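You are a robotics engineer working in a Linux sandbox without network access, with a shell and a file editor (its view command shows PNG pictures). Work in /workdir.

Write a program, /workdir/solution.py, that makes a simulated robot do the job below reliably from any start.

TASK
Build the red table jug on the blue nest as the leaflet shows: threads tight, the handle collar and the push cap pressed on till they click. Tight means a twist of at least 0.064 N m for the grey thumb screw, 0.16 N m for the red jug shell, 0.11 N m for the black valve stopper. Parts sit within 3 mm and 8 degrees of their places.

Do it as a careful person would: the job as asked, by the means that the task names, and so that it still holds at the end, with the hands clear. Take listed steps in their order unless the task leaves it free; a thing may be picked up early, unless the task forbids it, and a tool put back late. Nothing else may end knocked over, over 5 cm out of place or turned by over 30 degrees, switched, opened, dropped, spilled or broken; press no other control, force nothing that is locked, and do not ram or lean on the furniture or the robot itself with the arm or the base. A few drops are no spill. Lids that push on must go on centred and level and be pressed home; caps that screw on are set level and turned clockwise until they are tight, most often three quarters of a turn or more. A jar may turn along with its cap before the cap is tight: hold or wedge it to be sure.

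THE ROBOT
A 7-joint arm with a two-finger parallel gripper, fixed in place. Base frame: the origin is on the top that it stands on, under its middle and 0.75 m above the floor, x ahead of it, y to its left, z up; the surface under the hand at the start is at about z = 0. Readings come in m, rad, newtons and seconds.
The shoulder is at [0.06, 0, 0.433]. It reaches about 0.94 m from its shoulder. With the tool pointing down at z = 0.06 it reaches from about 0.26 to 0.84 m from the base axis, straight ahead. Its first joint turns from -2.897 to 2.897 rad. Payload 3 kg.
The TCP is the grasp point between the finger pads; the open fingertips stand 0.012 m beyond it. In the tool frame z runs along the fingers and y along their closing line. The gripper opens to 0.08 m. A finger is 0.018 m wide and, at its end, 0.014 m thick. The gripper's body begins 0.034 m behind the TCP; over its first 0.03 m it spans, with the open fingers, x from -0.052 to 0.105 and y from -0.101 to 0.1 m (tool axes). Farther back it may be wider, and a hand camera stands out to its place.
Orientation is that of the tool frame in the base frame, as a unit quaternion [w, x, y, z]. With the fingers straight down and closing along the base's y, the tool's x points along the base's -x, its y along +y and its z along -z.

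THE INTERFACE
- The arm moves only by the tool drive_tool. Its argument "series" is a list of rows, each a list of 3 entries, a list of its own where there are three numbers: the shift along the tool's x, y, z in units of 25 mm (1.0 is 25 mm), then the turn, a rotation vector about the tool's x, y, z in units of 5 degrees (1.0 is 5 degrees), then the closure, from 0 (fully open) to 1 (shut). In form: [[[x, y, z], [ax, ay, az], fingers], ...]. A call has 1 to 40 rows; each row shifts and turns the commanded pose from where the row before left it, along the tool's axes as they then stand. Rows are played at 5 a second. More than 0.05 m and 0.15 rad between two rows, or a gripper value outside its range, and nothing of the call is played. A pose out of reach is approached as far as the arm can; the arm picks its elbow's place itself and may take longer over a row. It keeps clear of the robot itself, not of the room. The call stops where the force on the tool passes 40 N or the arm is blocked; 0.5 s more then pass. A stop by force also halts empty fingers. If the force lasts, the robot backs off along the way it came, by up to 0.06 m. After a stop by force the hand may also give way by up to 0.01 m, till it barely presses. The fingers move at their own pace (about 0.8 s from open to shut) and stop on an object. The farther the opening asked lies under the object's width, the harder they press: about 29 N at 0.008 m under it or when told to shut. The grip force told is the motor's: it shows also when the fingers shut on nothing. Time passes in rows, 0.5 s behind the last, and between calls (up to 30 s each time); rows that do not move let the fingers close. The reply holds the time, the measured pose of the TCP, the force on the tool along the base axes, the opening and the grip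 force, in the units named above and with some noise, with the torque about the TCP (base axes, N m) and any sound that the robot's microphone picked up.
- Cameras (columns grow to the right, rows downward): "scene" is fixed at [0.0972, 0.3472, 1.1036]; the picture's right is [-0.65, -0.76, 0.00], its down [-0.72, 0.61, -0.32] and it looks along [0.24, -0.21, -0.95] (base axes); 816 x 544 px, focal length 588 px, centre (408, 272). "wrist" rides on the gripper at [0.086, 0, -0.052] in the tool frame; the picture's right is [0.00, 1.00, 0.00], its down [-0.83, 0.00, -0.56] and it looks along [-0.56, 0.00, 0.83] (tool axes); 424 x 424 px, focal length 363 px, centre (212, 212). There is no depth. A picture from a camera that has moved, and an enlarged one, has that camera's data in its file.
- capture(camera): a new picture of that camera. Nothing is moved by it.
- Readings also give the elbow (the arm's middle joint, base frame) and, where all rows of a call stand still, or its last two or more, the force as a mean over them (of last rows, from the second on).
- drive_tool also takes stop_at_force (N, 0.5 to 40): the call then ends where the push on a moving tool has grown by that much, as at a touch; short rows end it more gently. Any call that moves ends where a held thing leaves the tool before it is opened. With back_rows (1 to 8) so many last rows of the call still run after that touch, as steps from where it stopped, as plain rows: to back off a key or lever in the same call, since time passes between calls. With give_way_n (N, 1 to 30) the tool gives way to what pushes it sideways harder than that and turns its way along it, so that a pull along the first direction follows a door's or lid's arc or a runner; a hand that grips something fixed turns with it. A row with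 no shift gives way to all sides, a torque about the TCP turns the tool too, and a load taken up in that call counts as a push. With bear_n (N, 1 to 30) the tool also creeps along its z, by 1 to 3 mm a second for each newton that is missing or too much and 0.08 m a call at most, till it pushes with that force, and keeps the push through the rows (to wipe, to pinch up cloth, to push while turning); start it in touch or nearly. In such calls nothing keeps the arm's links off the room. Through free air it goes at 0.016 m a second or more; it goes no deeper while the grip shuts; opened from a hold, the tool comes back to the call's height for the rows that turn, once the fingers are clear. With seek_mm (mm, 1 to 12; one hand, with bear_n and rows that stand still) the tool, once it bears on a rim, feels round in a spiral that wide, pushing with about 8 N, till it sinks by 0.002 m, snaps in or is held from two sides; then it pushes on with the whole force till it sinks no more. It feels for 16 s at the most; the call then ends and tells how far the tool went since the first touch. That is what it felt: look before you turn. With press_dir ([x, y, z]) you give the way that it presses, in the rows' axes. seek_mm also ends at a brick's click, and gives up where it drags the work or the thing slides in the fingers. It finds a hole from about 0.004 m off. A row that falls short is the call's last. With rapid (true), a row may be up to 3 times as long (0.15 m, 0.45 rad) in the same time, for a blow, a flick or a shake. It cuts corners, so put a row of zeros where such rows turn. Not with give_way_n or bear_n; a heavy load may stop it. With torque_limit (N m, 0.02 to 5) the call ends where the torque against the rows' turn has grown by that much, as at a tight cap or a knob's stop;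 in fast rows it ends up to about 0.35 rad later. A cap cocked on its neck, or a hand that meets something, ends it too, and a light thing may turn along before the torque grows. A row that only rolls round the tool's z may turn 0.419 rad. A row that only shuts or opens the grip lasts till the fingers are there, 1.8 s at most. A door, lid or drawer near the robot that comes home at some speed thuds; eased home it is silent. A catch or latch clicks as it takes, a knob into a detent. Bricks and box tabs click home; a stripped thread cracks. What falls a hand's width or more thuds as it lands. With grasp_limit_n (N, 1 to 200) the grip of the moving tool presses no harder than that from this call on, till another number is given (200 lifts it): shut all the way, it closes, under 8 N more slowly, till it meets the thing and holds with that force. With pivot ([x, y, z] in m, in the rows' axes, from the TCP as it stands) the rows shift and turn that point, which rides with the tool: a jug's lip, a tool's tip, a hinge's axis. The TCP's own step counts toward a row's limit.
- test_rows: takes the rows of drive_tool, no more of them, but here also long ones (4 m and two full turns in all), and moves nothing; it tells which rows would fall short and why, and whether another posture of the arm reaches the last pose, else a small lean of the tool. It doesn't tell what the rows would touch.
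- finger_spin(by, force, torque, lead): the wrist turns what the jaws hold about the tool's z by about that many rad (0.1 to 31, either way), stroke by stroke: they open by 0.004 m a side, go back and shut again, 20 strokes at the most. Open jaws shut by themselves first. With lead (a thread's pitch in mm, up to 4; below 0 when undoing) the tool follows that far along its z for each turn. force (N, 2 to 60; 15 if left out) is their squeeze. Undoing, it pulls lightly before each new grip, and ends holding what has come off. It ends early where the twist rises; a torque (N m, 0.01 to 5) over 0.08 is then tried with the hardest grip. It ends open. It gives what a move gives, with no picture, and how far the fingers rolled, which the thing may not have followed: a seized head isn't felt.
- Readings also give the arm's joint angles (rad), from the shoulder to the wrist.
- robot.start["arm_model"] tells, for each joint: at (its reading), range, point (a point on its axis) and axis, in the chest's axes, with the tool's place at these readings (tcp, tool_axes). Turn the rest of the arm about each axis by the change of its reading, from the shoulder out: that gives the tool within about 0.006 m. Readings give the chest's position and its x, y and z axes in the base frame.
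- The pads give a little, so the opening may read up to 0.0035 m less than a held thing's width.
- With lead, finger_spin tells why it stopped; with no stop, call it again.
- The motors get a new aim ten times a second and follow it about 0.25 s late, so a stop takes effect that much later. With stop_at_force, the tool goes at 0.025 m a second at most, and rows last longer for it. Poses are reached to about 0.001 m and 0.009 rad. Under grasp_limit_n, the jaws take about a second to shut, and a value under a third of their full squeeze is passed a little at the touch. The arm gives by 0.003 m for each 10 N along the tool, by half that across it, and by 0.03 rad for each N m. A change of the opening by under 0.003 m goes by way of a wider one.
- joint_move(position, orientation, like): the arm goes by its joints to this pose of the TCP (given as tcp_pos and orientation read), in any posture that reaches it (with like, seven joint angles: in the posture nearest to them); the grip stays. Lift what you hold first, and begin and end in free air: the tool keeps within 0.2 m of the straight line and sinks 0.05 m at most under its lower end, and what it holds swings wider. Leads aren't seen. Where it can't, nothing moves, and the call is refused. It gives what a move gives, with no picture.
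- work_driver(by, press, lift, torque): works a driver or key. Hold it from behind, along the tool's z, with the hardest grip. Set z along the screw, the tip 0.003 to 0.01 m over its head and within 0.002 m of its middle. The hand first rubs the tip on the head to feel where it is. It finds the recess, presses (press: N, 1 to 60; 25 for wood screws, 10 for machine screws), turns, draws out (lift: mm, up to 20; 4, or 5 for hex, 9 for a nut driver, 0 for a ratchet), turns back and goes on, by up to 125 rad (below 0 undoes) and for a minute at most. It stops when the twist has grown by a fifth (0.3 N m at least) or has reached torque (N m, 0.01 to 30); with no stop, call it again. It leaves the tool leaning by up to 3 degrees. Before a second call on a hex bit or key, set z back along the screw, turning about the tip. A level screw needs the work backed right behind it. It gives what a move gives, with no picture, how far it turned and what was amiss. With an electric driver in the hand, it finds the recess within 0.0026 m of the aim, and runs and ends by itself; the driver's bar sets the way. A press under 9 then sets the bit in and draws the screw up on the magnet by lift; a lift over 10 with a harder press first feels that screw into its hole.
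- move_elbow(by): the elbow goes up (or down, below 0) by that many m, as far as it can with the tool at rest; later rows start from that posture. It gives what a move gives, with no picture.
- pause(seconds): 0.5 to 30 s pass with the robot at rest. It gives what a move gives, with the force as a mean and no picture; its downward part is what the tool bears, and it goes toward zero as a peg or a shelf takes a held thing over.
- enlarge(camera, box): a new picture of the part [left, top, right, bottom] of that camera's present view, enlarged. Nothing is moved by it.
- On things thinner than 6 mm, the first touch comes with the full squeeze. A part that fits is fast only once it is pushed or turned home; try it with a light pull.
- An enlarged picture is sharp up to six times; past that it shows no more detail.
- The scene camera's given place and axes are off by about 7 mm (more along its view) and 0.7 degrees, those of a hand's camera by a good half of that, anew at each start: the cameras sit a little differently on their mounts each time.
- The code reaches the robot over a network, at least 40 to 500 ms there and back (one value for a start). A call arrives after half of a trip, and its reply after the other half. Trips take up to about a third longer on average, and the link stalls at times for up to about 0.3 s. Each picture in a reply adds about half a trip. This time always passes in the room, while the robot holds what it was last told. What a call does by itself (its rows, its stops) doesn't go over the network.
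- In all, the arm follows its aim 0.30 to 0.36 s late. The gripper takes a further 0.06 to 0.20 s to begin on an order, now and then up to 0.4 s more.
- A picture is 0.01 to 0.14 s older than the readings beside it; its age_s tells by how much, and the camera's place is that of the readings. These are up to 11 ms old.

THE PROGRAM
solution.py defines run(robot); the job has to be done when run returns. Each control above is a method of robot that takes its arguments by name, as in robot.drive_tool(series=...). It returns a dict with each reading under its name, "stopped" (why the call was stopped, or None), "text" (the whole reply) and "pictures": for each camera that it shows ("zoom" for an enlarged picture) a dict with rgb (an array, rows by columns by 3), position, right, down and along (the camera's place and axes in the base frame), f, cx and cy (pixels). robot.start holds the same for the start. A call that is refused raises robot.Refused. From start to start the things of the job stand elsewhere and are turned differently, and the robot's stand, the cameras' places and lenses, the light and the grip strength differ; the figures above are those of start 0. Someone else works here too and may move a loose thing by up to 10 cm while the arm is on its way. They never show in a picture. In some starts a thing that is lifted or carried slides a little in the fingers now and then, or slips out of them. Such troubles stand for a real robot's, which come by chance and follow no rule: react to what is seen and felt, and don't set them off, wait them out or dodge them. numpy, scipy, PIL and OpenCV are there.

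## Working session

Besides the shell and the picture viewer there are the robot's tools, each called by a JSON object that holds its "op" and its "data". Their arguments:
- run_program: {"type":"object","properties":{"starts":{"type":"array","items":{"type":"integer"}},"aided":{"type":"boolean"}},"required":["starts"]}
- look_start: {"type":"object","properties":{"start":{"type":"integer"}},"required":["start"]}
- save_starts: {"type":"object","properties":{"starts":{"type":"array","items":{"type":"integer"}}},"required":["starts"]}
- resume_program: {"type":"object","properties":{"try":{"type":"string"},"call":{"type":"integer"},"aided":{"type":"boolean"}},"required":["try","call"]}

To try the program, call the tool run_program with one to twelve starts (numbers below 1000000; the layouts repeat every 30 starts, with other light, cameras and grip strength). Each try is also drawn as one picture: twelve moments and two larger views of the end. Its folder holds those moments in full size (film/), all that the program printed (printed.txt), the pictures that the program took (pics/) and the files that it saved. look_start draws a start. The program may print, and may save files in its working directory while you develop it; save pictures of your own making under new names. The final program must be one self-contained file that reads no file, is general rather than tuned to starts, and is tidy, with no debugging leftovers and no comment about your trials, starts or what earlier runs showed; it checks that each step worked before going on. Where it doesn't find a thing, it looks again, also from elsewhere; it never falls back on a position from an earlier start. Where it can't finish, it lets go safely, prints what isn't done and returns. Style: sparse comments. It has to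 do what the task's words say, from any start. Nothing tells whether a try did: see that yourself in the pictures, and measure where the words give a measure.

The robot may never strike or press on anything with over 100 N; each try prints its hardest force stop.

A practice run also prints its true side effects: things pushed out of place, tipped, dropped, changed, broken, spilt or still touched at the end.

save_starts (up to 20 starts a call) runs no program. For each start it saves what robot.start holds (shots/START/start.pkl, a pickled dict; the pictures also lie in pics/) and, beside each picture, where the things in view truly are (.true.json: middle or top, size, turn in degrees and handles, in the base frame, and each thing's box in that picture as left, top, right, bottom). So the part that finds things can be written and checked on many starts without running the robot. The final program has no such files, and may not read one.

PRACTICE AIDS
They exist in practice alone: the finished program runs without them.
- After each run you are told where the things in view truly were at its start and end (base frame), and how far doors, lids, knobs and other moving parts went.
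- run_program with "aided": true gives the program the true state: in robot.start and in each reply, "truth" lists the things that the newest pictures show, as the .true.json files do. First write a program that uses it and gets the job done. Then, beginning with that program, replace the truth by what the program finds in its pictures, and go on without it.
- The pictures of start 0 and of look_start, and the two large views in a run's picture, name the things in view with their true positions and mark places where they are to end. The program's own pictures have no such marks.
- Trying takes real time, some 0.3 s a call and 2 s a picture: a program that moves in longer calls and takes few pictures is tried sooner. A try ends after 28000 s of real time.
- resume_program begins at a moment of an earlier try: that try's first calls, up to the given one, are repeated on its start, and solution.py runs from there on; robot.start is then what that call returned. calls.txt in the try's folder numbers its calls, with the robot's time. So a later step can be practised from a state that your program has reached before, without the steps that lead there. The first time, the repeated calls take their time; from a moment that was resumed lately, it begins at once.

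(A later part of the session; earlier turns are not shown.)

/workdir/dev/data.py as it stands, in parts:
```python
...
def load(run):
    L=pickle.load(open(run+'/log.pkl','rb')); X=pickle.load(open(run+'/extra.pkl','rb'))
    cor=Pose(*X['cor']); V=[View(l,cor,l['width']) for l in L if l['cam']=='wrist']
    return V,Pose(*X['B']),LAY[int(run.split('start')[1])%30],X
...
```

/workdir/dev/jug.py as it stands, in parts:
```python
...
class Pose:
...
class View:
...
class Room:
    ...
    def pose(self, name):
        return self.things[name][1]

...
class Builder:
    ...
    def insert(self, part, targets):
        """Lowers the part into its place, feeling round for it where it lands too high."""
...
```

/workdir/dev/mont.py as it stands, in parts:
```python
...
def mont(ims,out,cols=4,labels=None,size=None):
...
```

```bash
cd /workdir && grep -v -e ' aim ' -e ' true ' runs/022_start1/log.txt | cut -c1-170 | sed -n '1,400p' | awk 'NR<=8 || NR>20' | head -150
```

```text
5 #4 nest [ 0.42 -0.16  0.  ] 0.96
30 #24 cal 7 7 [ 419.08 -154.26    0.  ] 0.03 [2.69 5.86 0.78] [0.32 0.19 0.13] 0.82 [ 0.42 -0.61  0.  ]
30 #24 bench -179.97 0.84 [-18. 240.   0.] [-436.5 -351. ] [562.5 427.5]
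86 #65 bench -179.97 0.97 [-36. 240.   0.] [-576.  -355.5] [612. 441.]
102 #74 cal 13 13 [ 419.12 -154.25    0.  ] -179.95 [2.76 4.18 1.64] [0.11 0.19 0.12] 0.81 [ 0.5  -0.59  0.  ]
102 #74 bench -179.95 0.95 [-30. 246.   0.] [-576.  -355.5] [612. 441.]
102 #74 accept thumb screw 1.58 [719.34  -2.52  -0.03] [ 0. -0.  1.]
102 #74 accept valve pin 1.51 [ 139.73 -192.65    0.52] [-0.  0.  1.]
148 #86 accept handle collar 1.26 [  28.58 -403.44   29.66] [ 0.3   0.95 -0.02]
148 #86 ===== jug foot
170 #95 foot [600.44 -89.89  -0.73] 0.43
170 #95 socket 9.05 0.69 0.47
170 #95 move jug foot insert slant 0.00 0.00 spot [ 0.  0. 18.] 0.01
180 #99 sight jug foot [-0.37  0.29  0.25] [600.07 -89.6   -0.48] 0.51 0.92
182 #101 sight jug foot [-0.37  0.22  0.53] [600.06 -89.66  -0.21] 0.47 0.81
191 #109 held jug foot [-1.34 -0.1   1.28] [ 0.05 -2.33 -0.01] 0.45 0.40 30.80 at [600.42 -90.34  23.09]
196 #113 held jug foot [-1.4  -0.16  1.84] [ 0.06 -2.42  0.01] 0.48 0.42 30.80 at [ 420.88 -154.55   33.89]
203 #118    stop stopped in row 9: the force on the tool changed by as much as was asked; the commanded pose now lies on the ro [1.50 0.20 -0.60]
204 #119 bear 4 [ 418.7  -154.01   35.1 ] [0.2  0.21 1.9 ] None
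204 #119 touch [0. 0. 0.] -0.11 [ 419.18 -154.75   11.89] [0.2  0.21 1.9 ]
214 #127 inspect jug foot [ 419.24 -154.97   11.02] top [ 419.38 -155.1    37.42] [ 0.89 -0.98  0.41] [0.48 0.40]
214 #127 ===== thumb screw
214 #127 move thumb screw insert slant 0.00 0.00 spot [ 0.  0. 17.] 0.01
221 #131 sight thumb screw [ 0.17  0.52 -1.  ] [719.51  -2.    -1.03] 0.39 0.85
224 #133 sight thumb screw [ 0.26  0.48 -0.6 ] [719.6   -2.04  -0.63] 0.36 0.83
232 #141 held thumb screw [ 0.88 -0.08 -1.26] [ 0.    2.59 -0.  ] 0.53 0.41 30.20 at [720.2   -1.8   21.37]
238 #145 held thumb screw [ 1.91  0.03 -2.21] [ 0.    2.93 -0.  ] 0.54 0.43 30.20 at [ 419.22 -153.92   52.77]
238 #145 SLID
241 #147    stop stopped in row 8: the force on the tool changed by as much as was asked; the commanded pose now lies on the ro [0.20 0.80 -0.70]
243 #148 bear 4 [ 419.3  -155.51   53.8 ] [-0.81  1.21  3.5 ] None
243 #148 touch [0. 0. 0.] 6.10 [ 419.79 -157.11   31.3 ] [-0.81  1.21  3.5 ]
253 #156 inspect thumb screw [ 418.93 -155.12   29.12] top [ 419.95 -155.14   54.1 ] [0.57 3.9  2.34] [0.48 0.42]
278 #167 stroke 0.00 4.30 4.30 [ 420.1  -154.11   53.7 ] [-1.8  5.9  4.8] [0.00 0.03 -0.02] False
298 #177 stroke 4.30 4.30 4.30 [ 419.   -155.61   52.8 ] [ 0.2 -1.1  3. ] [-0.05 0.12 0.04] False
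318 #187    stop stopped in row 31: the torque grew by the amount asked; the commanded pose is now the measured one [-1.20 1.20 1.10]
318 #187 stroke 8.60 3.86 4.30 [ 419.1  -153.21   52.5 ] [-1.2  1.2  1.1] [0.01 -0.01 -0.11] True
337 #204 tight 12.67 [-0.03  0.13  0.08  0.08  0.22] -0.01
346 #212 inspect thumb screw [ 418.68 -154.33   25.33] top [ 419.67 -154.49   50.31] [0.67 0.11 2.29] [0.49 0.42]
346 #212 ===== cushion
346 #212 move cushion insert slant 0.00 0.00 spot [ 0.  0. 12.] 0.01
355 #217 sight cushion [0.14 0.26 0.15] [ 718.   -278.69    0.54] 0.63 0.82
358 #219 sight cushion [0.11 0.31 0.09] [ 717.97 -278.64    0.48] 0.65 0.83
367 #227 held cushion [-0.69 -0.25  0.11] [-0.   -0.56 -0.  ] 0.56 0.54 55.60 at [ 717.46 -279.46   22.28]
374 #231 held cushion [-1.58 -0.08  0.61] [ 0.01  2.2  -0.  ] 0.51 0.58 55.60 at [ 420.85 -154.49   65.88]
381 #236    stop stopped in row 10: the force on the tool changed by as much as was asked; the commanded pose now lies on the r [-0.20 0.20 0.30]
382 #237 bear 4 [ 418.5  -154.81   63.1 ] [-0.1   2.86  3.77] None
382 #237 touch [0. 0. 0.] 0.28 [ 418.54 -154.7    45.58] [-0.1   2.86  3.77]
393 #245 inspect cushion [ 418.83 -155.2    46.07] top [ 418.9  -155.02   65.47] [0.94 0.77 0.58] [0.62 0.56]
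393 #245 ===== glass liner
393 #245 move glass liner insert slant 0.00 0.00 spot [  0.   0. 104.] 0.01
401 #249 sight glass liner [-0.02 -0.09  0.2 ] [ 609.81 -262.69    0.13] 0.55 0.25
403 #251 sight glass liner [-0.34 -0.15  0.66] [ 609.5  -262.75    0.59] 0.56 0.39
412 #259 held glass liner [ 0.09 -0.5  -0.54] [0.04 0.14 0.  ] 0.48 0.48 36.40 at [ 608.77 -261.86   21.19]
418 #263 held glass liner [ 0.47 -0.12 -0.73] [ 0.04 -0.33  0.  ] 0.44 0.44 36.40 at [ 419.36 -155.17   81.79]
427 #268    stop stopped in row 16: the force on the tool changed by as much as was asked; the commanded pose now lies on the r [-0.70 -0.30 0.90]
428 #269 bear 4 [ 419.6  -154.51  160.1 ] [-0.31 -0.15  2.07] None
428 #269 touch [0. 0. 0.] 0.89 [ 419.72 -154.65   52.59] [-0.31 -0.15  2.07]
438 #277 inspect glass liner [ 421.67 -153.43   52.15] top [ 420.62 -154.11  164.34] [2.64 0.44 0.64] [0.47 0.34]
438 #277 ===== neck gasket
438 #277 move neck gasket insert slant 0.00 0.00 spot [0. 0. 6.] 0.01
444 #281 sight neck gasket [ 0.49  0.2  -0.09] [ 308.78 -190.07    1.1 ] 0.68 0.61
446 #283 sight neck gasket [0.44 0.02 0.04] [ 308.74 -190.25    1.23] 0.58 0.54
456 #291 held neck gasket [-0.07  0.08 -1.29] [-0.03  0.2  -0.  ] 0.58 0.58 43.00 at [ 308.75 -190.31   23.63]
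461 #295 held neck gasket [ 0.29  0.17 -1.7 ] [-0.04  0.25 -0.  ] 0.59 0.58 43.00 at [ 418.92 -154.84  179.13]
469 #300    stop stopped in row 13: the force on the tool changed by as much as was asked; the commanded pose now lies on the r [0.80 -0.60 -0.10]
470 #301 bear 4 [ 419.8  -155.81  170.5 ] [0.55 0.35 3.56] None
470 #301 touch [0. 0. 0.] 0.23 [ 420.36 -155.15  156.03] [0.55 0.35 3.56]
480 #309 inspect neck gasket [ 420.6  -154.49  157.42] top [ 420.71 -154.5   168.02] [0.39 1.62 0.57] [0.62 0.56]
480 #309 ===== jug shell
480 #309 move jug shell insert slant 0.20 0.20 spot [  0.   0. 134.] 0.01
492 #313 sight jug shell [ 0.07 -0.38 -0.84] [ 837.87 -275.45    0.15] 0.70 0.89
494 #315 sight jug shell [-0.05 -0.47 -0.67] [ 837.75 -275.53    0.32] 0.66 0.89
504 #323 held jug shell [-0.33  0.16  0.64] [-0.07  0.15  0.01] 0.60 0.60 50.30 at [ 837.64 -277.49   22.52]
510 #326 held jug shell [-0.34 -0.09  0.23] [ 0.01 -0.09 -0.  ] 0.59 0.59 50.30 at [ 419.55 -154.77  182.12]
526 #332    stop stopped in row 18: the force on the tool changed by as much as was asked; the commanded pose now lies on the r [-0.90 0.40 0.00]
527 #333 bear 4 [ 420.9  -155.11  170.6 ] [-1.43  0.8   3.1 ] None
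527 #333 touch [0. 0. 0.] 4.92 [ 420.57 -154.72   33.22] [-1.43  0.8   3.1 ]
539 #342 inspect jug shell [ 420.24 -154.48   32.82] top [ 419.61 -154.36  175.52] [0.92 4.52 0.26] [0.56 0.49]
567 #356 stroke 0.00 4.30 4.30 [ 419.2  -154.31  167.9 ] [-1.3 -1.4  3. ] [0.00 0.22 0.03] False
587 #366 stroke 4.30 4.30 4.30 [ 419.3  -154.91  167.  ] [ 1.4 -0.4  4.5] [0.05 0.11 0.03] False
602 #376    stop stopped in row 8: the torque grew by the amount asked; the commanded pose is now the measured one [-0.40 -1.40 -0.40]
602 #376 stroke 8.60 0.62 4.30 [ 420.1  -155.21  166.1 ] [-0.4 -1.4 -0.4] [0.01 -0.01 -0.09] True
621 #393 tight 9.43 [0.02 0.25 0.25 0.29 0.3 ] 0.00
631 #401 inspect jug shell [ 419.72 -154.41   27.93] top [ 420.08 -154.7   170.62] [ 0.75 -0.37  0.19] [0.51 0.45]
631 #401 ===== trim ring
631 #401 move trim ring insert slant 0.20 0.20 spot [0.  0.  5.5] 0.01
644 #405 sight trim ring [0.1  0.07 0.13] [257.76 -63.86   1.01] 0.63 0.85
646 #407 sight trim ring [0.3  0.08 0.44] [257.97 -63.85   1.32] 0.56 0.84
654 #414 held trim ring [-0.71 -0.27  0.15] [ 0.03 -0.35 -0.01] 0.66 0.66 56.90 at [257.1  -63.27  22.72]
662 #416    stop the held thing left the tool; the commanded pose is now the measured one [-1.10 -0.50 -0.20]
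662 #416 HEARD thud
662 #416 TROUBLE Trouble stopped on the way: the held thing left the tool; the commanded pose is now the measured one
685 #432 hunt trim ring False 1.24 [485.03 -73.8    7.5 ]
707 #444 accept trim ring 1.22 [483.68 -74.28   7.98] [-0.11 -0.2   0.97]
707 #444 move trim ring insert slant 0.23 0.00 spot [0.  0.  5.5] 0.01
717 #448 sight trim ring [-0.14 -0.01 -0.07] [483.54 -74.29   7.92] 0.63 0.84
720 #450 sight trim ring [-0.   -0.02 -0.06] [483.68 -74.3    7.93] 0.63 0.82
729 #458 held trim ring [-0.38 -0.23  0.73] [ 0.11 -0.23 -0.  ] 0.72 0.72 56.90 at [483.33 -74.65  29.12]
732 #459    stop stopped in row 5: the held thing left the tool; the commanded pose is now the measured one [1.00 -1.00 -1.20]
732 #459 TROUBLE Trouble stopped on the way: stopped in row 5: the held thing left the tool; the commanded pose is now the measured one
755 #476 hunt trim ring False 1.46 [453.32 -58.71   5.54]
776 #488 accept trim ring 1.39 [453.33 -58.45   1.06] [-0.01  0.    1.  ]
776 #488 move trim ring insert slant 0.19 0.20 spot [0.  0.  5.5] 0.01
792 #492 sight trim ring [ 0.18 -0.11  0.19] [453.5  -58.56   1.26] 0.65 0.89
794 #494 sight trim ring [ 0.15 -0.18  0.12] [453.47 -58.63   1.18] 0.65 0.86
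803 #502 held trim ring [-0.14  0.1  -0.28] [ 0.01  0.05 -0.  ] 0.67 0.67 58.20 at [452.4  -56.56  24.49]
812 #506 held trim ring [ 0.01 -0.18  0.2 ] [-0.03  0.    0.01] 0.65 0.65 58.20 at [ 420.72 -155.95  187.29]
818 #511    stop stopped in row 7: the force on the tool changed by as much as was asked; the commanded pose now lies on the ro [0.00 -0.10 -0.20]
820 #512 bear 4 [ 418.   -153.21  176.8 ] [ 0.13 -0.21  0.14] None
820 #512 touch [0. 0. 0.] 12.89 [ 420.32 -154.15  162.19] [ 0.13 -0.21  0.14]
821 #514 held trim ring [-2.38 -0.13  3.81] [-0.03  3.15  0.01] 0.50 0.58 58.20 at [ 420.12 -154.05  165.79]
829 #519    stop stopped in row 16: the force on the tool changed by as much as was asked; the commanded pose now lies on the r [0.70 0.00 0.30]
831 #520 bear 4 [ 418.   -153.41  164.6 ] [-1.02 -0.35  3.45] None
831 #520 touch [0.9 0.  0. ] 0.71 [ 420.44 -154.36  150.01] [-1.02 -0.35  3.45]
842 #529 inspect trim ring [ 420.32 -154.25  150.05] top [ 420.5  -154.15  159.05] [0.69 0.75 1.36] [0.62 0.56]
842 #529 ===== tea strainer
842 #529 move tea strainer insert slant 0.00 0.00 spot [ 0.  0. 41.] 0.01
848 #533 sight tea strainer [-0.35 -0.12 -0.17] [ 512.81 -281.18    0.66] 0.59 0.43
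850 #535 sight tea strainer [-0.45  0.08 -0.23] [ 512.7  -280.98    0.6 ] 0.54 0.42
859 #543 held tea strainer [-1.53 -0.16  0.74] [-0.01 -0.69 -0.  ] 0.61 0.57 34.60 at [ 512.8  -280.94   22.4 ]
865 #547 held tea strainer [-2.46  0.1   1.17] [-0.06 -1.43 -0.  ] 0.56 0.53 34.60 at [ 419.01 -154.81  187.7 ]
876 #553    stop stopped in row 23: the force on the tool changed by as much as was asked; the commanded pose now lies on the r [0.00 -0.10 0.90]
878 #554 bear 4 [ 419.9  -155.21  186.3 ] [-0.74  0.32  3.59] None
878 #554 touch [0. 0. 0.] 0.80 [ 419.52 -155.31  136.  ] [-0.74  0.32  3.59]
887 #562 inspect tea strainer [ 419.73 -153.6   136.51] top [ 419.71 -154.63  181.7 ] [0.38 1.3  1.31] [0.41 0.36]
887 #562 ===== handle collar
887 #562 move handle collar rest_on_neck slant 0.22 1.37 spot [0. 0. 5.] 0.01
895 #566 sight handle collar [0.42 0.71 0.37] [  28.99 -402.72   30.03] 0.59 0.71
897 #568 sight handle collar [0.38 0.61 0.54] [  28.95 -402.82   30.21] 0.59 0.00
906 #576 held handle collar [-0.9  -0.12  0.8 ] [-0.02  0.59  0.02] 0.64 0.62 57.80 at [  27.61 -402.44   51.99]
915 #580 held handle collar [-0.83 -0.23  1.74] [-0.    0.84  0.02] 0.48 0.26 57.50 at [ 421.58 -154.51  197.1 ]
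927 #589    stop stopped in row 18: the force on the tool changed by as much as was asked; the commanded pose now lies on the r [0.00 -0.40 -0.50]
927 #589 neck [0. 0. 0.] [-0.6  -0.58  1.42] [ 0.  -0.4 -0.5] stopped in row 18: the force on the tool changed by as much as was asked; the commanded pose now lies on the
940 #598 inspect handle collar [ 419.45 -155.23  163.66] top [ 420.   -156.2   198.44] [ 1.51  5.64 78.96] [0.42 0.32]
940 #598 move handle collar insert slant 0.03 0.00 spot [ 0.  0. 23.] 0.01
947 #602 sight handle collar [-4.5   2.97 -0.06] [ 414.95 -152.25  163.6 ] 0.33 0.55
949 #604 sight handle collar [-4.3   2.36 -0.81] [ 415.15 -152.87  162.85] 0.31 0.59
959 #612 held handle collar [-3.34  0.04  2.96] [-0.03 -0.97  0.01] 0.35 0.32 58.60 at [ 414.65 -153.52  184.66]
964 #616 held handle collar [-4.38  0.09  3.79] [-0.01 -7.73 -0.04] 0.36 0.29 58.60 at [ 420.68 -154.92  196.73]
971 #621    stop stopped in row 9: the force on the tool changed by as much as was asked; the commanded pose now lies on the ro [1.20 0.40 1.40]
973 #622 bear 8 [ 419.5  -156.01  201.8 ] [-1.19 -0.75  6.57] None
975 #623 bear 15 [ 420.2  -156.01  200.4 ] [-2.17 -0.95 12.83] None
975 #623 touch [0. 0. 0.] 15.73 [ 419.71 -156.33  173.73] [-2.17 -0.95 12.83]
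976 #625 held handle collar [-4.72 -0.16  2.8 ] [-0.06  0.69 -0.03] 0.39 0.30 58.50 at [ 419.79 -156.24  173.63]
983 #630    stop stopped in row 5: the force on the tool changed by as much as was asked; the commanded pose now lies on the ro [0.80 0.20 0.30]
985 #631 bear 8 [ 421.4  -154.71  200.2 ] [-0.83  0.39  7.49] None
987 #632 bear 15 [ 421.7  -154.71  200.3 ] [-2.06  0.36 13.71] None
987 #632 touch [0.9 0.  0. ] 15.63 [ 421.38 -154.85  173.63] [-2.06  0.36 13.71]
994 #638    stop stopped in row 5: the force on the tool changed by as much as was asked; the commanded pose now lies on the ro [1.40 0.40 0.40]
996 #639 bear 8 [ 421.8  -155.81  200.5 ] [-1.89  0.2   7.16] None
```

```bash
cd /workdir && cat dev/data.py dev/mont.py; ls dev; ls runs/022_start0/pics | tail -20
```

```text
from asm import *
import glob
LAY=pickle.load(open('/workdir/dev/layouts.pkl','rb'))
def load(run):
    L=pickle.load(open(run+'/log.pkl','rb')); X=pickle.load(open(run+'/extra.pkl','rb'))
    cor=Pose(*X['cor']); V=[View(l,cor,l['width']) for l in L if l['cam']=='wrist']
    return V,Pose(*X['B']),LAY[int(run.split('start')[1])%30],X
RUNS=sorted(r.rsplit('/',1)[0] for r in glob.glob('/workdir/runs/019*/log.pkl'))
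def picture(f):
    j=json.load(open(f[:-4]+'.json')); j['rgb']=cv2.imread(f)[...,::-1].copy(); return j
import sys,pickle,numpy as np,cv2
def mont(ims,out,cols=4,labels=None,size=None):
    if size: ims=[cv2.resize(im,(size,int(size*im.shape[0]/im.shape[1])),interpolation=cv2.INTER_AREA if size<im.shape[1] else cv2.INTER_CUBIC) for im in ims]
    h=max(i.shape[0] for i in ims); w=max(i.shape[1] for i in ims); rows=(len(ims)+cols-1)//cols
    S=np.zeros((rows*h,cols*w,3),np.uint8)
    for k,im in enumerate(ims):
        im=np.ascontiguousarray(im).copy()
        if labels: cv2.putText(im,str(labels[k]),(3,14),0,0.45,(255,255,0),1)
        S[k//cols*h:k//cols*h+im.shape[0],k%cols*w:k%cols*w+im.shape[1]]=im
    cv2.imwrite(out,S[...,::-1])
if __name__=='__main__':
    L=pickle.load(open(sys.argv[1]+'/log.pkl','rb')); sl=eval('np.s_['+sys.argv[2]+']'); idx=np.arange(len(L))[sl]
    mont([L[i]['rgb'] for i in idx],'view/m.png',int(sys.argv[3]) if len(sys.argv)>3 else 4,[f"{i} {L[i].get('tag','')}" for i in idx],int(sys.argv[4]) if len(sys.argv)>4 else None)
__pycache__
asm.py
build.sh
cal0.pkl
cal0.py
cal4.py
col.py
cor0.pkl
cor4.pkl
data.py
dims.py
draw.py
ex.py
hand.py
jug.py
layouts.pkl
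leaf.py
lib0.py
mont.py
sheet.py
spy.py
t1.py
tab.py
top.py
454_wrist.json
454_wrist.png
457_wrist.json
457_wrist.png
462_zoom.json
462_zoom.png
465_zoom.json
465_zoom.png
468_zoom.json
468_zoom.png
471_zoom.json
471_zoom.png
474_zoom.json
474_zoom.png
477_zoom.json
477_zoom.png
481_zoom.json
481_zoom.png
484_zoom.json
484_zoom.png
```

```bash
cd /workdir && ls runs/022_start0/pics | head -12; python3 - <<'P'
import pickle,glob
L=pickle.load(open('runs/022_start0/log.pkl','rb')); F=sorted(glob.glob('runs/022_start0/pics/*.png'))
print(len(L),len(F)); print([l['n'] for l in L][:12]); print([l['n'] for l in L][-3:])
P
head -12 runs/022_start0/calls.txt | cut -c1-200; grep -v -e ' aim ' -e ' true ' runs/022_start1/log.txt | cut -c1-150 | awk '$1>996' | grep -v -e ' bear ' -e ' stop stopped in row .*as was asked' | head -60
```

```text
000_scene.json
000_scene.png
000_wrist.json
000_wrist.png
003_wrist.json
003_wrist.png
007_wrist.json
007_wrist.png
010_wrist.json
010_wrist.png
014_wrist.json
014_wrist.png
112 114
[3, 6, 9, 12, 15, 18, 21, 24, 27, 30, 33, 36]
[433, 436, 439]
1 1.9 s joint_move
2 2.8 s drive_tool
3 3.0 s capture
4 7.0 s joint_move
5 8.0 s drive_tool
6 8.2 s capture
7 10.9 s joint_move
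8 11.9 s drive_tool
9 12.0 s capture
10 14.0 s joint_move
11 15.0 s drive_tool
12 15.1 s capture
998 #640 touch [ 0.45 -0.78  0.  ] 15.63 [ 421.54 -155.85  173.63] [-2.57  0.29 14.04]
1009 #648 touch [-0.45 -0.78  0.  ] 15.53 [ 420.64 -156.45  173.53] [-2.    0.45 13.62]
1010 #650 held handle collar [-3.71  0.02  2.47] [-0.05  0.95  0.01] 0.35 0.29 58.50 at [ 420.66 -155.93  173.73]
1021 #657 touch [-0.9  0.   0. ] 15.13 [ 421.34 -154.91  173.13] [-2.9   0.62 13.99]
1032 #665 HEARD snap
1032 #665 touch [-0.45  0.78  0.  ] 2.63 [ 420.64 -152.39  160.63] [0.46 2.23 5.95]
1043 #673 touch [0.45 0.78 0.  ] 3.14 [ 421.55 -154.14  161.14] [-1.57  4.42 13.9 ]
1044 #675 held handle collar [-4.44 -0.11  3.73] [0.   2.51 0.01] 0.42 0.30 58.10 at [ 421.51 -154.54  161.34]
1044 #675 SLID
1054 #681 touch [1.8 0.  0. ] 0.01 [ 421.29 -154.18  158.01] [-2.73  1.16  7.55]
1072 #691 inspect handle collar [ 419.25 -153.96  157.32] top [ 419.63 -154.81  192.11] [ 0.46 -0.69  2.85] [0.46 0.37]
1072 #691 ===== valve stopper
1072 #691 move valve stopper insert slant 0.00 0.00 spot [ 0.   0.  17.5] 0.01
1081 #695 sight valve stopper [0.16 0.07 0.65] [ 408.94 -268.49    0.73] 0.54 0.68
1084 #697 sight valve stopper [0.07 0.35 0.72] [ 408.85 -268.21    0.8 ] 0.53 0.58
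1087 #698    stop stopped in row 1: the arm was blocked (forearm on something outside); the commanded pose is now the measured o [-0.70 0.00 0.50]
1087 #698 TROUBLE Gone the fingers met something at the valve stopper
1109 #714 hunt valve stopper False 1.36 [ 408.56 -268.76   14.27]
1128 #726 accept valve stopper 1.29 [ 408.49 -268.69    0.45] [-0.   -0.01  1.  ]
1128 #726 move valve stopper insert slant 0.01 0.00 spot [ 0.   0.  17.5] 0.01
1136 #730 sight valve stopper [0.38 0.27 0.22] [ 408.86 -268.42    0.67] 0.56 0.57
1139 #732 sight valve stopper [0.19 0.18 0.54] [ 408.68 -268.51    0.98] 0.53 0.57
1142 #733    stop stopped in row 1: the arm was blocked (forearm on something outside); the commanded pose is now the measured o [-0.20 0.20 0.60]
1142 #733 TROUBLE Gone the fingers met something at the valve stopper
1163 #749 hunt valve stopper False 1.37 [ 408.65 -268.7    14.03]
1182 #761 accept valve stopper 1.25 [ 408.67 -268.18    0.73] [-0.    0.01  1.  ]
1182 #761 move valve stopper insert slant 0.21 0.20 spot [ 0.   0.  17.5] 0.01
1196 #765 sight valve stopper [-0.13 -0.24  0.  ] [ 408.54 -268.42    0.73] 0.56 0.85
1199 #767 sight valve stopper [-0.13 -0.17  0.37] [ 408.53 -268.34    1.09] 0.56 0.87
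1208 #775 held valve stopper [-0.3  -0.04 -0.12] [ 0.02 -0.24  0.  ] 0.62 0.62 47.90 at [ 409.85 -267.83   23.59]
1214 #779 held valve stopper [-0.74 -0.01  0.11] [-0.01 -0.06 -0.  ] 0.55 0.54 47.90 at [ 418.69 -155.61  209.78]
1222 #785 touch [0. 0. 0.] 3.29 [ 421.15 -154.14  186.49] [-1.56  0.53  4.07]
1232 #793 inspect valve stopper [ 419.34 -154.35  186.48] top [ 419.75 -154.35  214.47] [0.47 3.27 0.85] [0.53 0.47]
1260 #807 stroke 0.00 4.31 4.30 [ 419.2  -153.91  209.4 ] [ 0.5 -0.9  3.3] [0.03 -0.12 0.01] False
1276 #817    stop stopped in row 17: the torque grew by the amount asked; the commanded pose is now the measured one [0.10 0.90 0.70]
1276 #817 stroke 4.31 1.78 4.30 [ 419.4  -154.81  207.9 ] [0.1 0.9 0.7] [-0.03 -0.01 -0.21] True
1296 #835 HEARD pop
1331 #867 steps [ 0.04  0.05  0.19  0.18  0.18  0.01  0.    0.01  0.01  0.03 -0.03  0.    0.01  0.01  0.01  0.01]
1351 #877 stroke 6.80 4.30 4.30 [ 419.3  -154.31  206.4 ] [-2.1  0.1  3.3] [0.02 -0.03 0.03] False
1353 #878 HEARD snap
1366 #887    stop stopped in row 4: the torque grew by the amount asked; the commanded pose is now the measured one [0.70 0.00 1.00]
1366 #887 HEARD pop
1366 #887 stroke 11.10 0.01 4.30 [ 420.5  -154.91  208.5 ] [0.7 0.  1. ] [-0.01 0.00 -0.02] True
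1419 #935 steps [ 0.01  0.03 -0.01  0.01  0.01  0.01  0.01  0.03  0.    0.01  0.   -0.03  0.01 -0.01  0.    0.  ]
1440 #945 stroke 11.83 4.30 4.30 [ 419.6  -155.01  208.2 ] [-1.1  0.7  5.2] [-0.08 0.08 0.05] False
1446 #948 TROUBLE Trouble the valve stopper doesn't get tight
1478 #965 stroke 0.00 4.31 4.30 [ 419.5  -154.81  210.8 ] [ 0.1 -0.8  3.2] [-0.09 0.04 0.04] False
1501 #975 stroke 4.31 4.31 4.30 [ 419.9  -154.41  209.5 ] [-0.6 -1.7  3.7] [0.03 0.12 0.00] False
1525 #985 stroke 8.62 4.30 4.30 [ 419.8  -154.51  209.4 ] [ 0.  -0.7  3.5] [-0.04 -0.12 0.05] False
1546 #995 stroke 12.92 4.31 4.30 [ 419.9  -154.31  209.2 ] [-0.5  0.5  3.2] [-0.01 -0.03 0.04] False
1552 #998 TROUBLE Trouble the valve stopper doesn't get tight
1582 #1015 stroke 0.00 4.31 4.30 [ 419.8  -154.11  210.  ] [-0.1 -1.5  4.6] [0.01 -0.01 0.06] False
1606 #1025 stroke 4.31 4.30 4.30 [ 419.1  -154.31  209.9 ] [0.7 0.  4.4] [0.01 -0.05 0.02] False
1626 #1035 stroke 8.61 4.31 4.30 [ 419.2  -154.81  208.5 ] [ 0.1 -1.6  3.9] [-0.06 0.07 0.01] False
1650 #1045 stroke 12.92 4.30 4.30 [ 419.7  -154.31  207.7 ] [-0.2 -0.7  5.7] [0.00 0.00 0.07] False
1655 #1048 TROUBLE Trouble the valve stopper doesn't get tight
1685 #1065 stroke 0.00 4.30 4.30 [ 419.4  -154.51  211.3 ] [-1.  -0.6  3.5] [0.04 -0.06 0.05] False
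1708 #1075 stroke 4.30 4.30 4.30 [ 419.9  -153.81  208.5 ] [-0.3 -0.6  3.9] [0.01 -0.03 0.05] False
1732 #1085 stroke 8.61 4.30 4.30 [ 419.8  -153.71  209.1 ] [ 0.8 -3.   3.6] [-0.08 0.01 0.02] False
1754 #1095 stroke 12.91 4.30 4.30 [ 419.7  -154.81  208.9 ] [-0.1  1.2  3.8] [-0.04 -0.06 0.03] False
```

```bash
cd /workdir && cat > dev/lg.sh <<'E'
#!/bin/bash
# lg.sh RUN from to [true]
grep -v -e ' aim out of' -e ' aim no free' -e ' stop stopped in row .*\(as was asked\|amount asked\)' runs/$1/log.txt | { [ -n "$4" ] && cat || grep -v ' true '; } | awk -v a=${2:-0} -v b=${3:-99999} '$1>=a && $1<=b' | sed -e 's/  */ /g' -e 's/\[ /[/g' -e 's/; the commanded pose.*one//' | cut -c1-${W:-150}
E
chmod +x dev/lg.sh; dev/lg.sh 022_start11 495 | grep -v -e ' bear ' | head -90
```

```text
502 #319 sight cushion [0.13 -0.13 -0.04] [333.26 -323.57 0.11] 0.06 -0.08
502 #319 TROUBLE Gone the cushion has moved
525 #335 hunt cushion False 1.51 [384.77 -358.44 8.22]
545 #346 accept cushion 1.47 [385.32 -358.25 0.34] [0. -0. 1.]
545 #346 move cushion insert slant 0.01 0.00 spot [0. 0. 12.] 0.01
559 #350 sight cushion [-0.41 0.05 -0. ] [384.91 -358.2 0.33] 0.60 0.92
561 #352 sight cushion [-0.46 0.24 0.08] [384.86 -358.01 0.42] 0.59 0.91
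572 #360 held cushion [-1.19 0.39 0.65] [-0.01 -0.84 -0. ] 0.48 0.46 55.70 at [383.94 -359.01 22.01]
578 #364 held cushion [-0.78 0.28 0.76] [0.03 -0.9 0. ] 0.50 0.48 55.70 at [369.75 -154.93 66.61]
586 #370 touch [0. 0. 0.] 0.01 [370.65 -153.7 45.31] [-0.45 0.02 1.99]
596 #378 inspect cushion [370.46 -153.14 45.77] top [370.68 -153.29 65.17] [0.63 0.47 0.76] [0.50 0.43]
596 #378 ===== glass liner
596 #378 move glass liner insert slant 0.00 0.00 spot [0. 0. 104.] 0.01
605 #382 sight glass liner [-0.47 0.19 -0.37] [455.72 -294.1 -0.18] 0.54 0.45
608 #384 sight glass liner [-0.56 0.36 -0.63] [455.63 -293.93 -0.44] 0.52 0.50
617 #391 held glass liner [-0.45 0.24 0.14] [0.03 0.56 -0. ] 0.48 0.46 36.90 at [454.82 -294.29 20.86]
622 #395 held glass liner [0.06 -0.23 -0.14] [0.07 0.4 0. ] 0.46 0.45 36.90 at [370.08 -153.86 81.96]
630 #398 touch [0. 0. 0.] -0.34 [371.02 -153.51 51.36] [0.11 -0.04 2.31]
642 #406 inspect glass liner [371.3 -153.38 51.84] top [371.78 -153.33 164.04] [0.83 0.14 0.24] [0.43 0.37]
642 #406 ===== neck gasket
642 #406 move neck gasket insert slant 0.00 0.00 spot [0. 0. 6.] 0.01
651 #410 sight neck gasket [-0.17 -0.17 0.3 ] [340.65 -39.64 0.96] 0.66 0.63
654 #412 sight neck gasket [-0.4 -0.12 0.31] [340.43 -39.59 0.98] 0.52 0.62
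664 #420 held neck gasket [0.33 0.21 -0.77] [-0.02 0.5 -0. ] 0.56 0.56 43.10 at [340.71 -39.1 22.98]
664 #420 TROUBLE NoWay no free way
674 #425 held neck gasket [0.62 0.16 -0.52] [0.01 0.13 0. ] 0.63 0.62 43.10 at [539.6 8.53 20.98]
685 #432 move neck gasket insert slant 0.01 0.00 spot [0. 0. 6.] 0.01
691 #436 sight neck gasket [-0.51 -0.04 -0.18] [538.79 9.46 0.69] 0.68 0.36
693 #438 sight neck gasket [-0.52 -0.09 -0.11] [538.79 9.41 0.77] 0.66 0.28
704 #446 held neck gasket [0.01 -0.34 -0.26] [0.01 0.07 0. ] 0.61 0.60 42.40 at [538.87 8. 22.07]
710 #450 held neck gasket [-0.17 0.25 -0.36] [-0. 0.32 0. ] 0.55 0.55 42.40 at [371.26 -153.04 180.47]
720 #456 touch [0. 0. 0.] 1.07 [372.66 -153.47 156.87] [-0.59 0.38 4.85]
731 #464 inspect neck gasket [371.86 -152.82 157.1 ] top [371.9 -152.74 167.7 ] [0.61 1.3 0.47] [0.65 0.59]
731 #464 ===== jug shell
731 #464 move jug shell insert slant 0.00 0.00 spot [0. 0. 134.] 0.01
738 #468 sight jug shell [-0.06 0.44 -0.6 ] [646.5 -190.08 0.15] 0.67 0.86
741 #470 sight jug shell [-0.05 0.41 -0.66] [646.51 -190.1 0.09] 0.65 0.86
751 #478 held jug shell [-0.42 0.29 0.13] [-0.01 0.15 0. ] 0.64 0.64 50.70 at [645.39 -189.3 21.59]
757 #482 held jug shell [-0.49 0.02 0.57] [0.01 0.17 -0. ] 0.64 0.64 50.70 at [371.62 -153.09 181.99]
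773 #489 touch [0. 0. 0.] 17.28 [371.02 -155.63 45.58] [0.66 0.78 2.24]
775 #491 held jug shell [-0.28 -0.21 0.53] [0.01 0.85 -0. ] 0.61 0.60 50.70 at [369.98 -155.94 47.58]
784 #497 touch [0.9 0. 0. ] 14.68 [371.14 -154.9 42.98] [0.09 0.27 0.36]
790 #502 touch [0.45 -0.78 0. ] 14.28 [371.72 -155.5 42.58] [0.18 0.03 -0.22]
801 #509 touch [-0.45 -0.78 0. ] 4.48 [369.07 -155.1 32.78] [-0.31 0.66 2.3 ]
813 #518 inspect jug shell [369.88 -154.42 32.72] top [369.72 -154.15 175.42] [0.87 4.42 0.12] [0.56 0.50]
844 #532 stroke 0.00 4.30 4.30 [369.1 -154.51 168.4 ] [1.1 -0.3 0.7] [0.00 0.01 0.02] False
866 #542 stroke 4.30 4.30 4.30 [370.1 -153.91 166.3 ] [0.3 -0.2 -0.7] [0.02 -0.11 0.03] False
879 #549 stroke 8.60 0.66 4.30 [369.6 -153.71 166.4 ] [0.1 0.1 0. ] [-0.01 0.00 -0.27] True
902 #569 tight 9.49 [-0.02 0.03 0.28 0.27 0.24 0.72] 0.00
913 #577 inspect jug shell [369.89 -154.29 27.87] top [370.04 -154.19 170.57] [0.74 -0.43 0.07] [0.60 0.54]
913 #577 ===== trim ring
913 #577 move trim ring insert slant 0.20 0.20 spot [0. 0. 5.5] 0.01
924 #580 short out of reach, approached as far as the arm can: row 2 (row 2: joint 4 at its end (1 is at the shoulder); short by 0.008 m and 0.0 rad)
924 #580 TROUBLE NoWay the arm fell short
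929 #583 move trim ring insert slant 0.20 0.20 spot [0. 0. 5.5] 0.01
943 #588 sight trim ring [-0.18 0.15 0.71] [231.72 -84.39 1.07] 0.64 0.85
945 #590 sight trim ring [-0.25 0.09 0.52] [231.65 -84.46 0.87] 0.61 0.90
955 #598 held trim ring [0.11 0.44 0.07] [-0.02 -0.27 -0. ] 0.66 0.66 57.90 at [232.11 -85.09 23.67]
955 #598 TROUBLE NoWay no free way
958 #599 TROUBLE again no free way
999 #614 hunt trim ring False 1.41 [232. -86.46 5.18]
999 #615 REFUSED joint_move it found no way there; nothing moved [-0.48 -0.48 -0.02 2.86 0.02 1.32 0.05] {'position': [0.30678079522482216, 0.05705171
999 #615 aim it found no way there; nothing moved
1024 #625 REFUSED joint_move it found no way there; nothing moved [-2.27 -0.91 1.35 2.97 1.22 1.16 -3.20] {'position': [0.24259265311215908, -0.306227
1024 #625 aim it found no way there; nothing moved
1024 #626 REFUSED joint_move it found no way there; nothing moved [-2.27 -0.91 1.35 2.97 1.22 1.16 -3.20] {'position': [0.23145893121364527, -0.315670
1024 #626 aim it found no way there; nothing moved
1024 #627 REFUSED joint_move it found no way there; nothing moved [-2.27 -0.91 1.35 2.97 1.22 1.16 -3.20] {'position': [0.2530626127049375, -0.2959866
1024 #627 aim it found no way there; nothing moved
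1024 #628 REFUSED joint_move it found no way there; nothing moved [-2.27 -0.91 1.35 2.97 1.22 1.16 -3.20] {'position': [0.3079371056515648, -0.1388135
1024 #628 aim it found no way there; nothing moved
1031 #631 accept trim ring 1.32 [231.54 -86.3 9.51] [-0. -0. -1.]
1031 #631 make room valve stopper False
1031 #631 make room clutter False
1031 #631 move valve stopper park slant 0.20 0.20 spot [0. 0. 17.5] 0.01
1041 #635 sight valve stopper [-0.15 0.25 0.44] [158.17 -201.11 0.32] 0.60 0.74
1044 #637 sight valve stopper [-0.08 -0.08 0.7 ] [158.24 -201.44 0.59] 0.61 0.73
1054 #645 held valve stopper [-1.51 -0.04 0.48] [-0.03 -0.05 0.01] 0.58 0.56 48.20 at [157.77 -201.9 22.19]
1063 #649 held valve stopper [-0.85 -0.05 0.77] [-0.01 -0.71 0. ] 0.56 0.55 48.20 at [538.72 6.57 22.29]
1074 #656 make room clutter False
1074 #656 move tea strainer park slant 0.00 0.00 spot [0. 0. 41.] 0.01
1080 #660 sight tea strainer [-0.47 0.59 -0.11] [424.48 56.4 0.05] 0.61 0.70
1083 #662 sight tea strainer [-0.5 0.42 0.3 ] [424.45 56.24 0.46] 0.55 0.68
1092 #670 held tea strainer [-2.68 0.14 1.21] [0.02 -1.14 0. ] 0.60 0.58 35.00 at [423.86 56.06 22.06]
1096 #673 held tea strainer [-2.39 0.19 1.36] [0. -1.17 0. ] 0.58 0.55 35.00 at [418.36 81.16 21.96]
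1107 #680 make room clutter False
1107 #680 move handle collar park slant 1.17 0.62 spot [0. 0. 5.] 0.01
1119 #681 TROUBLE NoWay no free way
1127 #684 make room clutter False
1127 #684 move handle collar park slant 1.17 0.62 spot [0. 0. 5.] 0.01
```

```bash
cd /workdir && cat > dev/pics.py <<'E'
import sys,pickle,glob,json,cv2,numpy as np
sys.path.insert(0,'/workdir/dev')
from mont import mont
def entries(run):
    run='/workdir/runs/'+run
    L=pickle.load(open(run+'/log.pkl','rb')); F=sorted(glob.glob(run+'/pics/*.png'),key=lambda f:int(f.split('/')[-1].split('_')[0]))
    F=[f for f in F if not f.split('/')[-1].startswith('000')]
    for l,f in zip(L,F): l['file']=f
    return L
def picture(f):
    j=json.load(open(f[:-4]+'.json')); j['rgb']=cv2.imread(f)[...,::-1].copy(); return j
def view(l,jug,tint=None):
    v=jug.View(picture(l['file']),jug.Pose(*l['cor']),l['width'])
    if tint is not None: v.balance[:2]=tint
    return v
if __name__=='__main__':
    L=[l for l in entries(sys.argv[1]) if int(sys.argv[2])<=l['n']<=int(sys.argv[3])]
    mont([picture(l['file'])['rgb'] for l in L],'/workdir/view/m.png',int(sys.argv[4]) if len(sys.argv)>4 else 4,[str(l['n']) for l in L],int(sys.argv[5]) if len(sys.argv)>5 else 300)
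E
python3 dev/pics.py 022_start0 249 276 5 260
```

```text
(no output)
```

View /workdir/view/m.png

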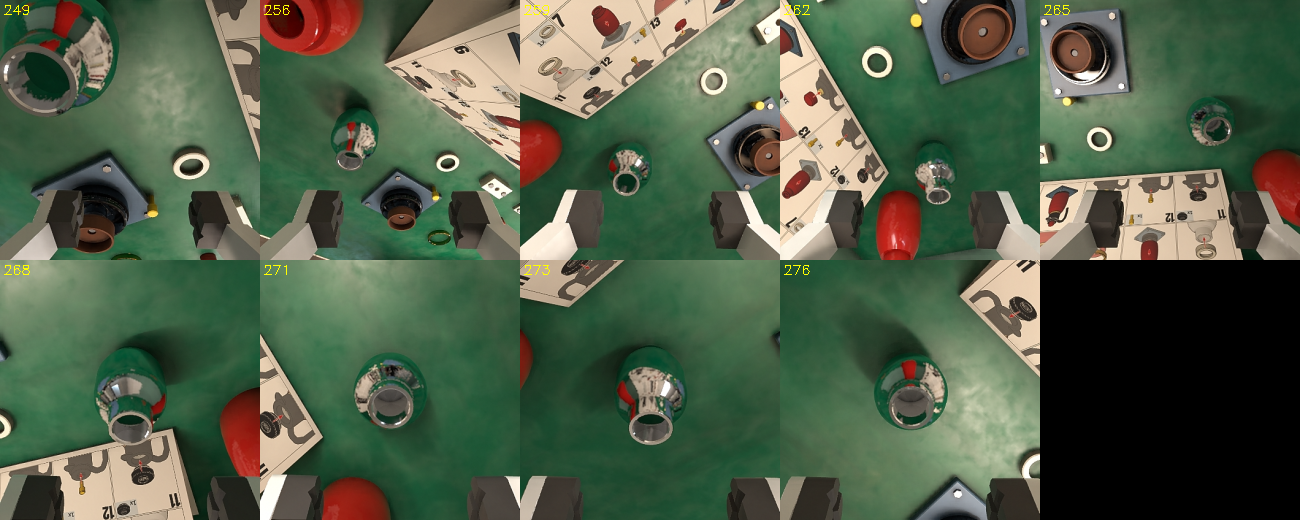

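```bash
cd /workdir && python3 - <<'P'
import sys; sys.path.insert(0,'dev')
from pics import *
L=entries('022_start1')
for l in L:
    if 575<l['n']<1030 and (l['n']<630 or l['n']>670):
        s=f"{l['n']} {l['part']} "
        for t in l['truth'] or ():
            if any(k in t['name'] for k in('collar','shell','foot')) or ('stopper' in t['name'] and l['n']>770): s+=f"| {t['name'][-6:]} {np.round(np.array(t['centre'])*1000)} {t['yaw']} {t['tilt']} {np.round(np.array(t['foot_top_z'])*1000)}"
        if not 700<l['n']<770: print(s)
P
grep -i -e tight -e twist -e tq runs/021_start0/printed.txt runs/021_start11/printed.txt | cut -c1-200 | tail -12; python3 dev/pics.py 022_start1 576 625 4 320
```

```text
576 handle collar | g foot [ 420. -155.   25.] -2.0 0 [12. 38.]|  shell [ 420. -155.  100.] -51.0 0 [ 28. 171.]| collar [  38. -428.   46.] 161.0 91 [-4. 96.]
580 handle collar | g foot [ 420. -155.   25.] -2.0 0 [12. 38.]|  shell [ 420. -155.  100.] -51.0 0 [ 28. 171.]| collar [ 425. -137.  177.] -104.0 0 [121. 233.]
595 handle collar | g foot [ 420. -155.   25.] -2.0 0 [12. 38.]|  shell [ 420. -155.  100.] -51.0 0 [ 28. 171.]| collar [ 419. -137.  140.] -89.0 0 [ 84. 196.]
598 handle collar | g foot [ 420. -155.   25.] -2.0 0 [12. 38.]|  shell [ 420. -155.  100.] -51.0 0 [ 28. 171.]| collar [ 419. -137.  140.] -89.0 0 [ 84. 196.]
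602 handle collar | g foot [ 420. -155.   25.] -2.0 0 [12. 38.]|  shell [ 420. -155.  100.] -51.0 0 [ 28. 171.]| collar [ 419. -137.  140.] -89.0 0 [ 84. 196.]
604 handle collar | g foot [ 420. -155.   25.] -2.0 0 [12. 38.]|  shell [ 420. -155.  100.] -51.0 0 [ 28. 171.]| collar [ 419. -137.  140.] -89.0 0 [ 84. 196.]
612 handle collar | g foot [ 420. -155.   25.] -2.0 0 [12. 38.]|  shell [ 420. -155.  100.] -51.0 0 [ 28. 171.]| collar [ 418. -139.  163.] -89.0 0 [106. 219.]
616 handle collar | g foot [ 420. -155.   25.] -2.0 0 [12. 38.]|  shell [ 420. -155.  100.] -51.0 0 [ 28. 171.]| collar [ 436. -157.  174.] -168.0 4 [116. 233.]
625 handle collar | g foot [ 420. -155.   25.] -2.0 0 [12. 38.]|  shell [ 420. -155.  100.] -51.0 0 [ 28. 171.]| collar [ 436. -156.  152.] -168.0 1 [ 96. 209.]
675 handle collar | g foot [ 420. -155.   25.] -2.0 1 [12. 39.]|  shell [ 420. -156.  100.] -51.0 1 [ 28. 172.]| collar [ 438. -153.  139.] -168.0 1 [ 83. 196.]
688 handle collar | g foot [ 420. -155.   25.] -2.0 0 [12. 38.]|  shell [ 420. -155.  100.] -51.0 0 [ 28. 171.]| collar [ 438. -151.  139.] -168.0 0 [ 83. 195.]
691 handle collar | g foot [ 420. -155.   25.] -2.0 0 [12. 38.]|  shell [ 420. -155.  100.] -51.0 0 [ 28. 171.]| collar [ 438. -151.  139.] -168.0 0 [ 83. 195.]
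695 valve stopper | g foot [ 420. -155.   25.] -2.0 0 [12. 38.]|  shell [ 420. -155.  100.] -51.0 0 [ 28. 171.]| collar [ 438. -151.  139.] -168.0 0 [ 83. 195.]
697 valve stopper | g foot [ 420. -155.   25.] -2.0 0 [12. 38.]|  shell [ 420. -155.  100.] -51.0 0 [ 28. 171.]| collar [ 438. -151.  139.] -168.0 0 [ 83. 195.]
775 valve stopper | g foot [ 420. -155.   25.] -2.0 0 [12. 38.]|  shell [ 420. -155.  100.] -51.0 0 [ 28. 171.]| collar [ 438. -151.  139.] -168.0 0 [ 83. 195.]| topper [ 411. -269.   37.] 6.0 0 [23. 51.]
779 valve stopper | g foot [ 420. -155.   25.] -2.0 0 [12. 38.]|  shell [ 420. -155.  100.] -51.0 0 [ 28. 171.]| collar [ 438. -151.  139.] -168.0 0 [ 83. 195.]| topper [ 419. -156.  223.] 6.0 1 [209. 237.]
790 valve stopper | g foot [ 420. -155.   25.] -2.0 0 [12. 38.]|  shell [ 420. -155.  100.] -51.0 0 [ 28. 171.]| collar [ 438. -151.  139.] -168.0 0 [ 83. 195.]| topper [ 420. -155.  199.] 6.0 0 [185. 213.]
793 valve stopper | g foot [ 420. -155.   25.] -2.0 0 [12. 38.]|  shell [ 420. -155.  100.] -51.0 0 [ 28. 171.]| collar [ 438. -151.  139.] -168.0 0 [ 83. 195.]| topper [ 420. -155.  199.] 6.0 0 [185. 213.]
```

View /workdir/view/m.png

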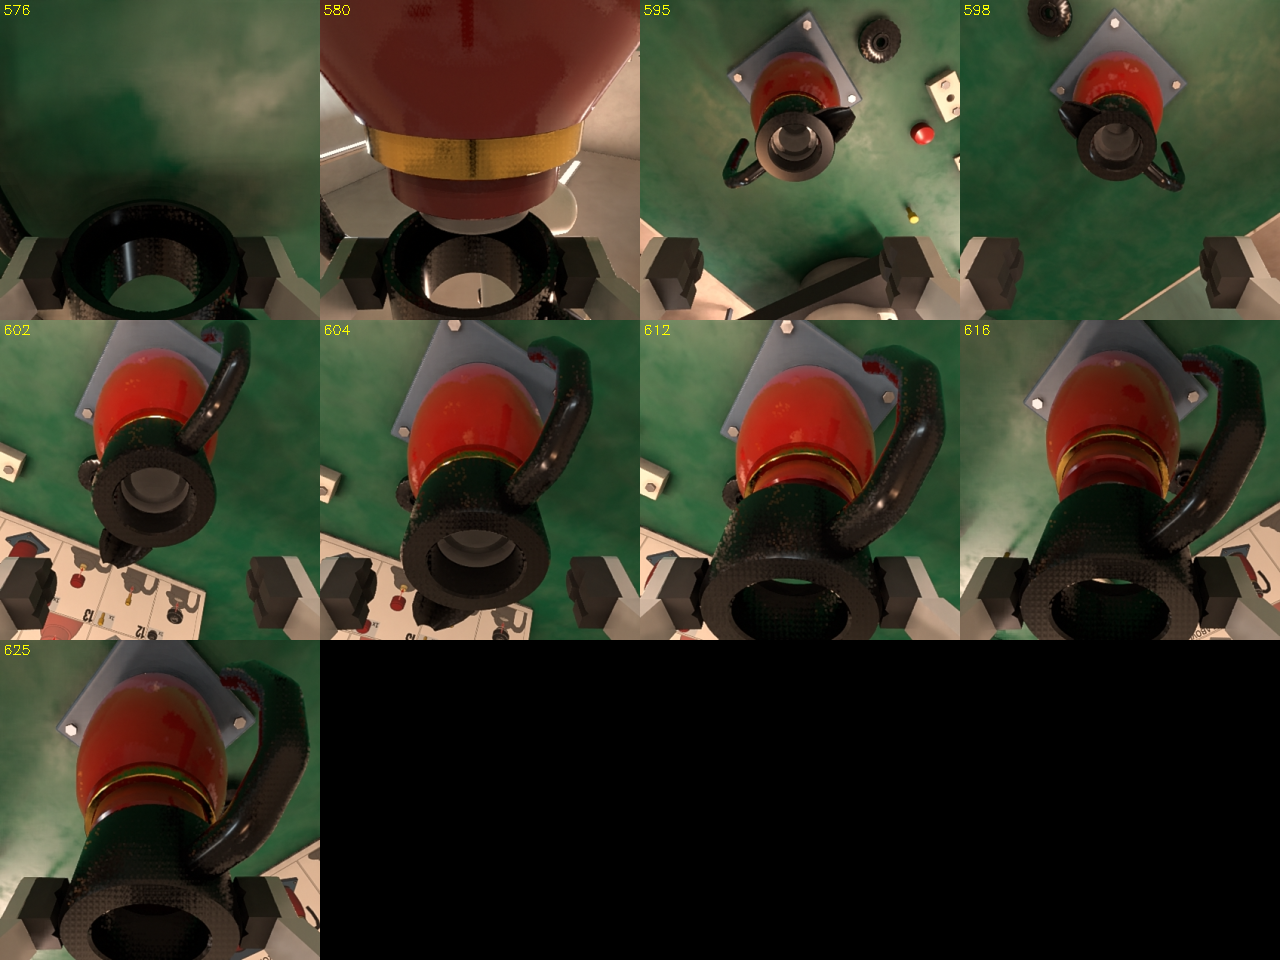

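```bash
cd /workdir && grep -n -i -A14 'collar' runs/021_start11/printed.txt | cut -c1-220 | sed -n '1,60p' | tail -48
```

```text
124:===== handle collar 635.6
125-plan s 1.9 0.0 0.006
126:sight handle collar [2.769 0.547 0.88 ] [ 100.269 -329.453   81.88 ] 0.62
127:sight handle collar [2.74  0.43  1.081] [ 100.24  -329.57    82.081] 0.54
128:held handle collar [-0.54  -0.189 -0.303] [ 0.01   0.342 -0.028] 0.54 0.0589
129:held handle collar [-0.524 -0.339 -0.301] [ 0.015  0.39  -0.065] 0.58 0.0589
130:held handle collar [ 0.073 -0.238  0.113] [ 0.03   0.586 -0.075] 0.54 0.0589
131-entry False [ 370.312 -154.398  174.583] [ 0.4  0.4 -0.4]
132-down True [ 370.012 -154.498  168.583] [ 0.   0.1 -0.6]
133-bear6: t=678.8 p=[ 370.3 -154.1  184.7] F=[-1.7 -0.6  2.8] T=[-0.19, 0.13, 0.0] w=58.9 stop= {'heard': 'snap', 'hardest press of base, trunk or arm so far': '47 N'}
134-    [ 370.406 -154.103  158.282]
135-bear12: t=681.3 p=[ 370.6 -154.6  184.7] F=[-3.8  0.4 10.9] T=[-0.11, 0.07, 0.01] w=58.9 stop= {'hardest press of base, trunk or arm so far': '47 N'}
136-    [ 370.759 -154.55   158.282]
137-bear20: t=683.9 p=[ 370.9 -154.8  184.6] F=[-5.1  1.8 18.5] T=[0.0, 0.1, 0.09] w=58.9 stop= {'hardest press of base, trunk or arm so far': '47 N'}
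138-    [ 371.164 -154.697  158.183]
139-bear30: t=686.4 p=[ 371.9 -155.1  183.7] F=[-6.5  2.2 28. ] T=[0.02, 0.07, 0.11] w=58.9 stop= {'hardest press of base, trunk or arm so far': '47 N'}
140-    [ 372.217 -154.998  157.284]
141:inspect handle collar [ 370.326 -154.964  157.967] top [ 370.315 -154.498  192.763] tilt 0.77 yaw -178.8 0.52
142:   truth collar [0.388, -0.155, 0.139] -179.0 0 [0.083, 0.195]
143-===== valve stopper 699.2
144-plan s 0.4 0.0 0.006
145-sight valve stopper [0.091 0.896 0.586] [ 158.091 -201.104    0.586] 0.55
146-sight valve stopper [-0.027  1.118  0.895] [ 157.973 -200.882    0.895] 0.52
147-held valve stopper [-0.228  0.353 -0.351] [-0.054  0.484  0.   ] 0.55 0.048
148-held valve stopper [-0.136  0.219 -0.278] [-0.018 -0.019 -0.   ] 0.56 0.048
149-held valve stopper [-0.063 -0.521 -0.239] [ 0.007 -0.558  0.   ] 0.62 0.048
150-entry False [ 369.982 -155.058  188.095] [-0.4  0.4  0. ]
151-down True [ 369.782 -154.758  186.395] [-0.6  1.7  1.2]
152-bear5: t=754.3 p=[ 370.5 -155.1  211.1] F=[-1.9  1.3  4.6] T=[0.07, 0.1, 0.0] w=48.0 stop= {'hardest press of base, trunk or arm so far': '47 N'}
153-    [ 370.522 -155.123  186.495]
154-inspect valve stopper [ 370.133 -154.245  186.312] top [ 370.436 -154.606  214.308] tilt 0.96 yaw -59.8 0.49
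155-   truth stopper [0.37, -0.155, 0.199] -60.0 0 [0.185, 0.213]
156-[-0.426 -0.08  -0.038  2.896 -0.007  0.321 -2.662]
```

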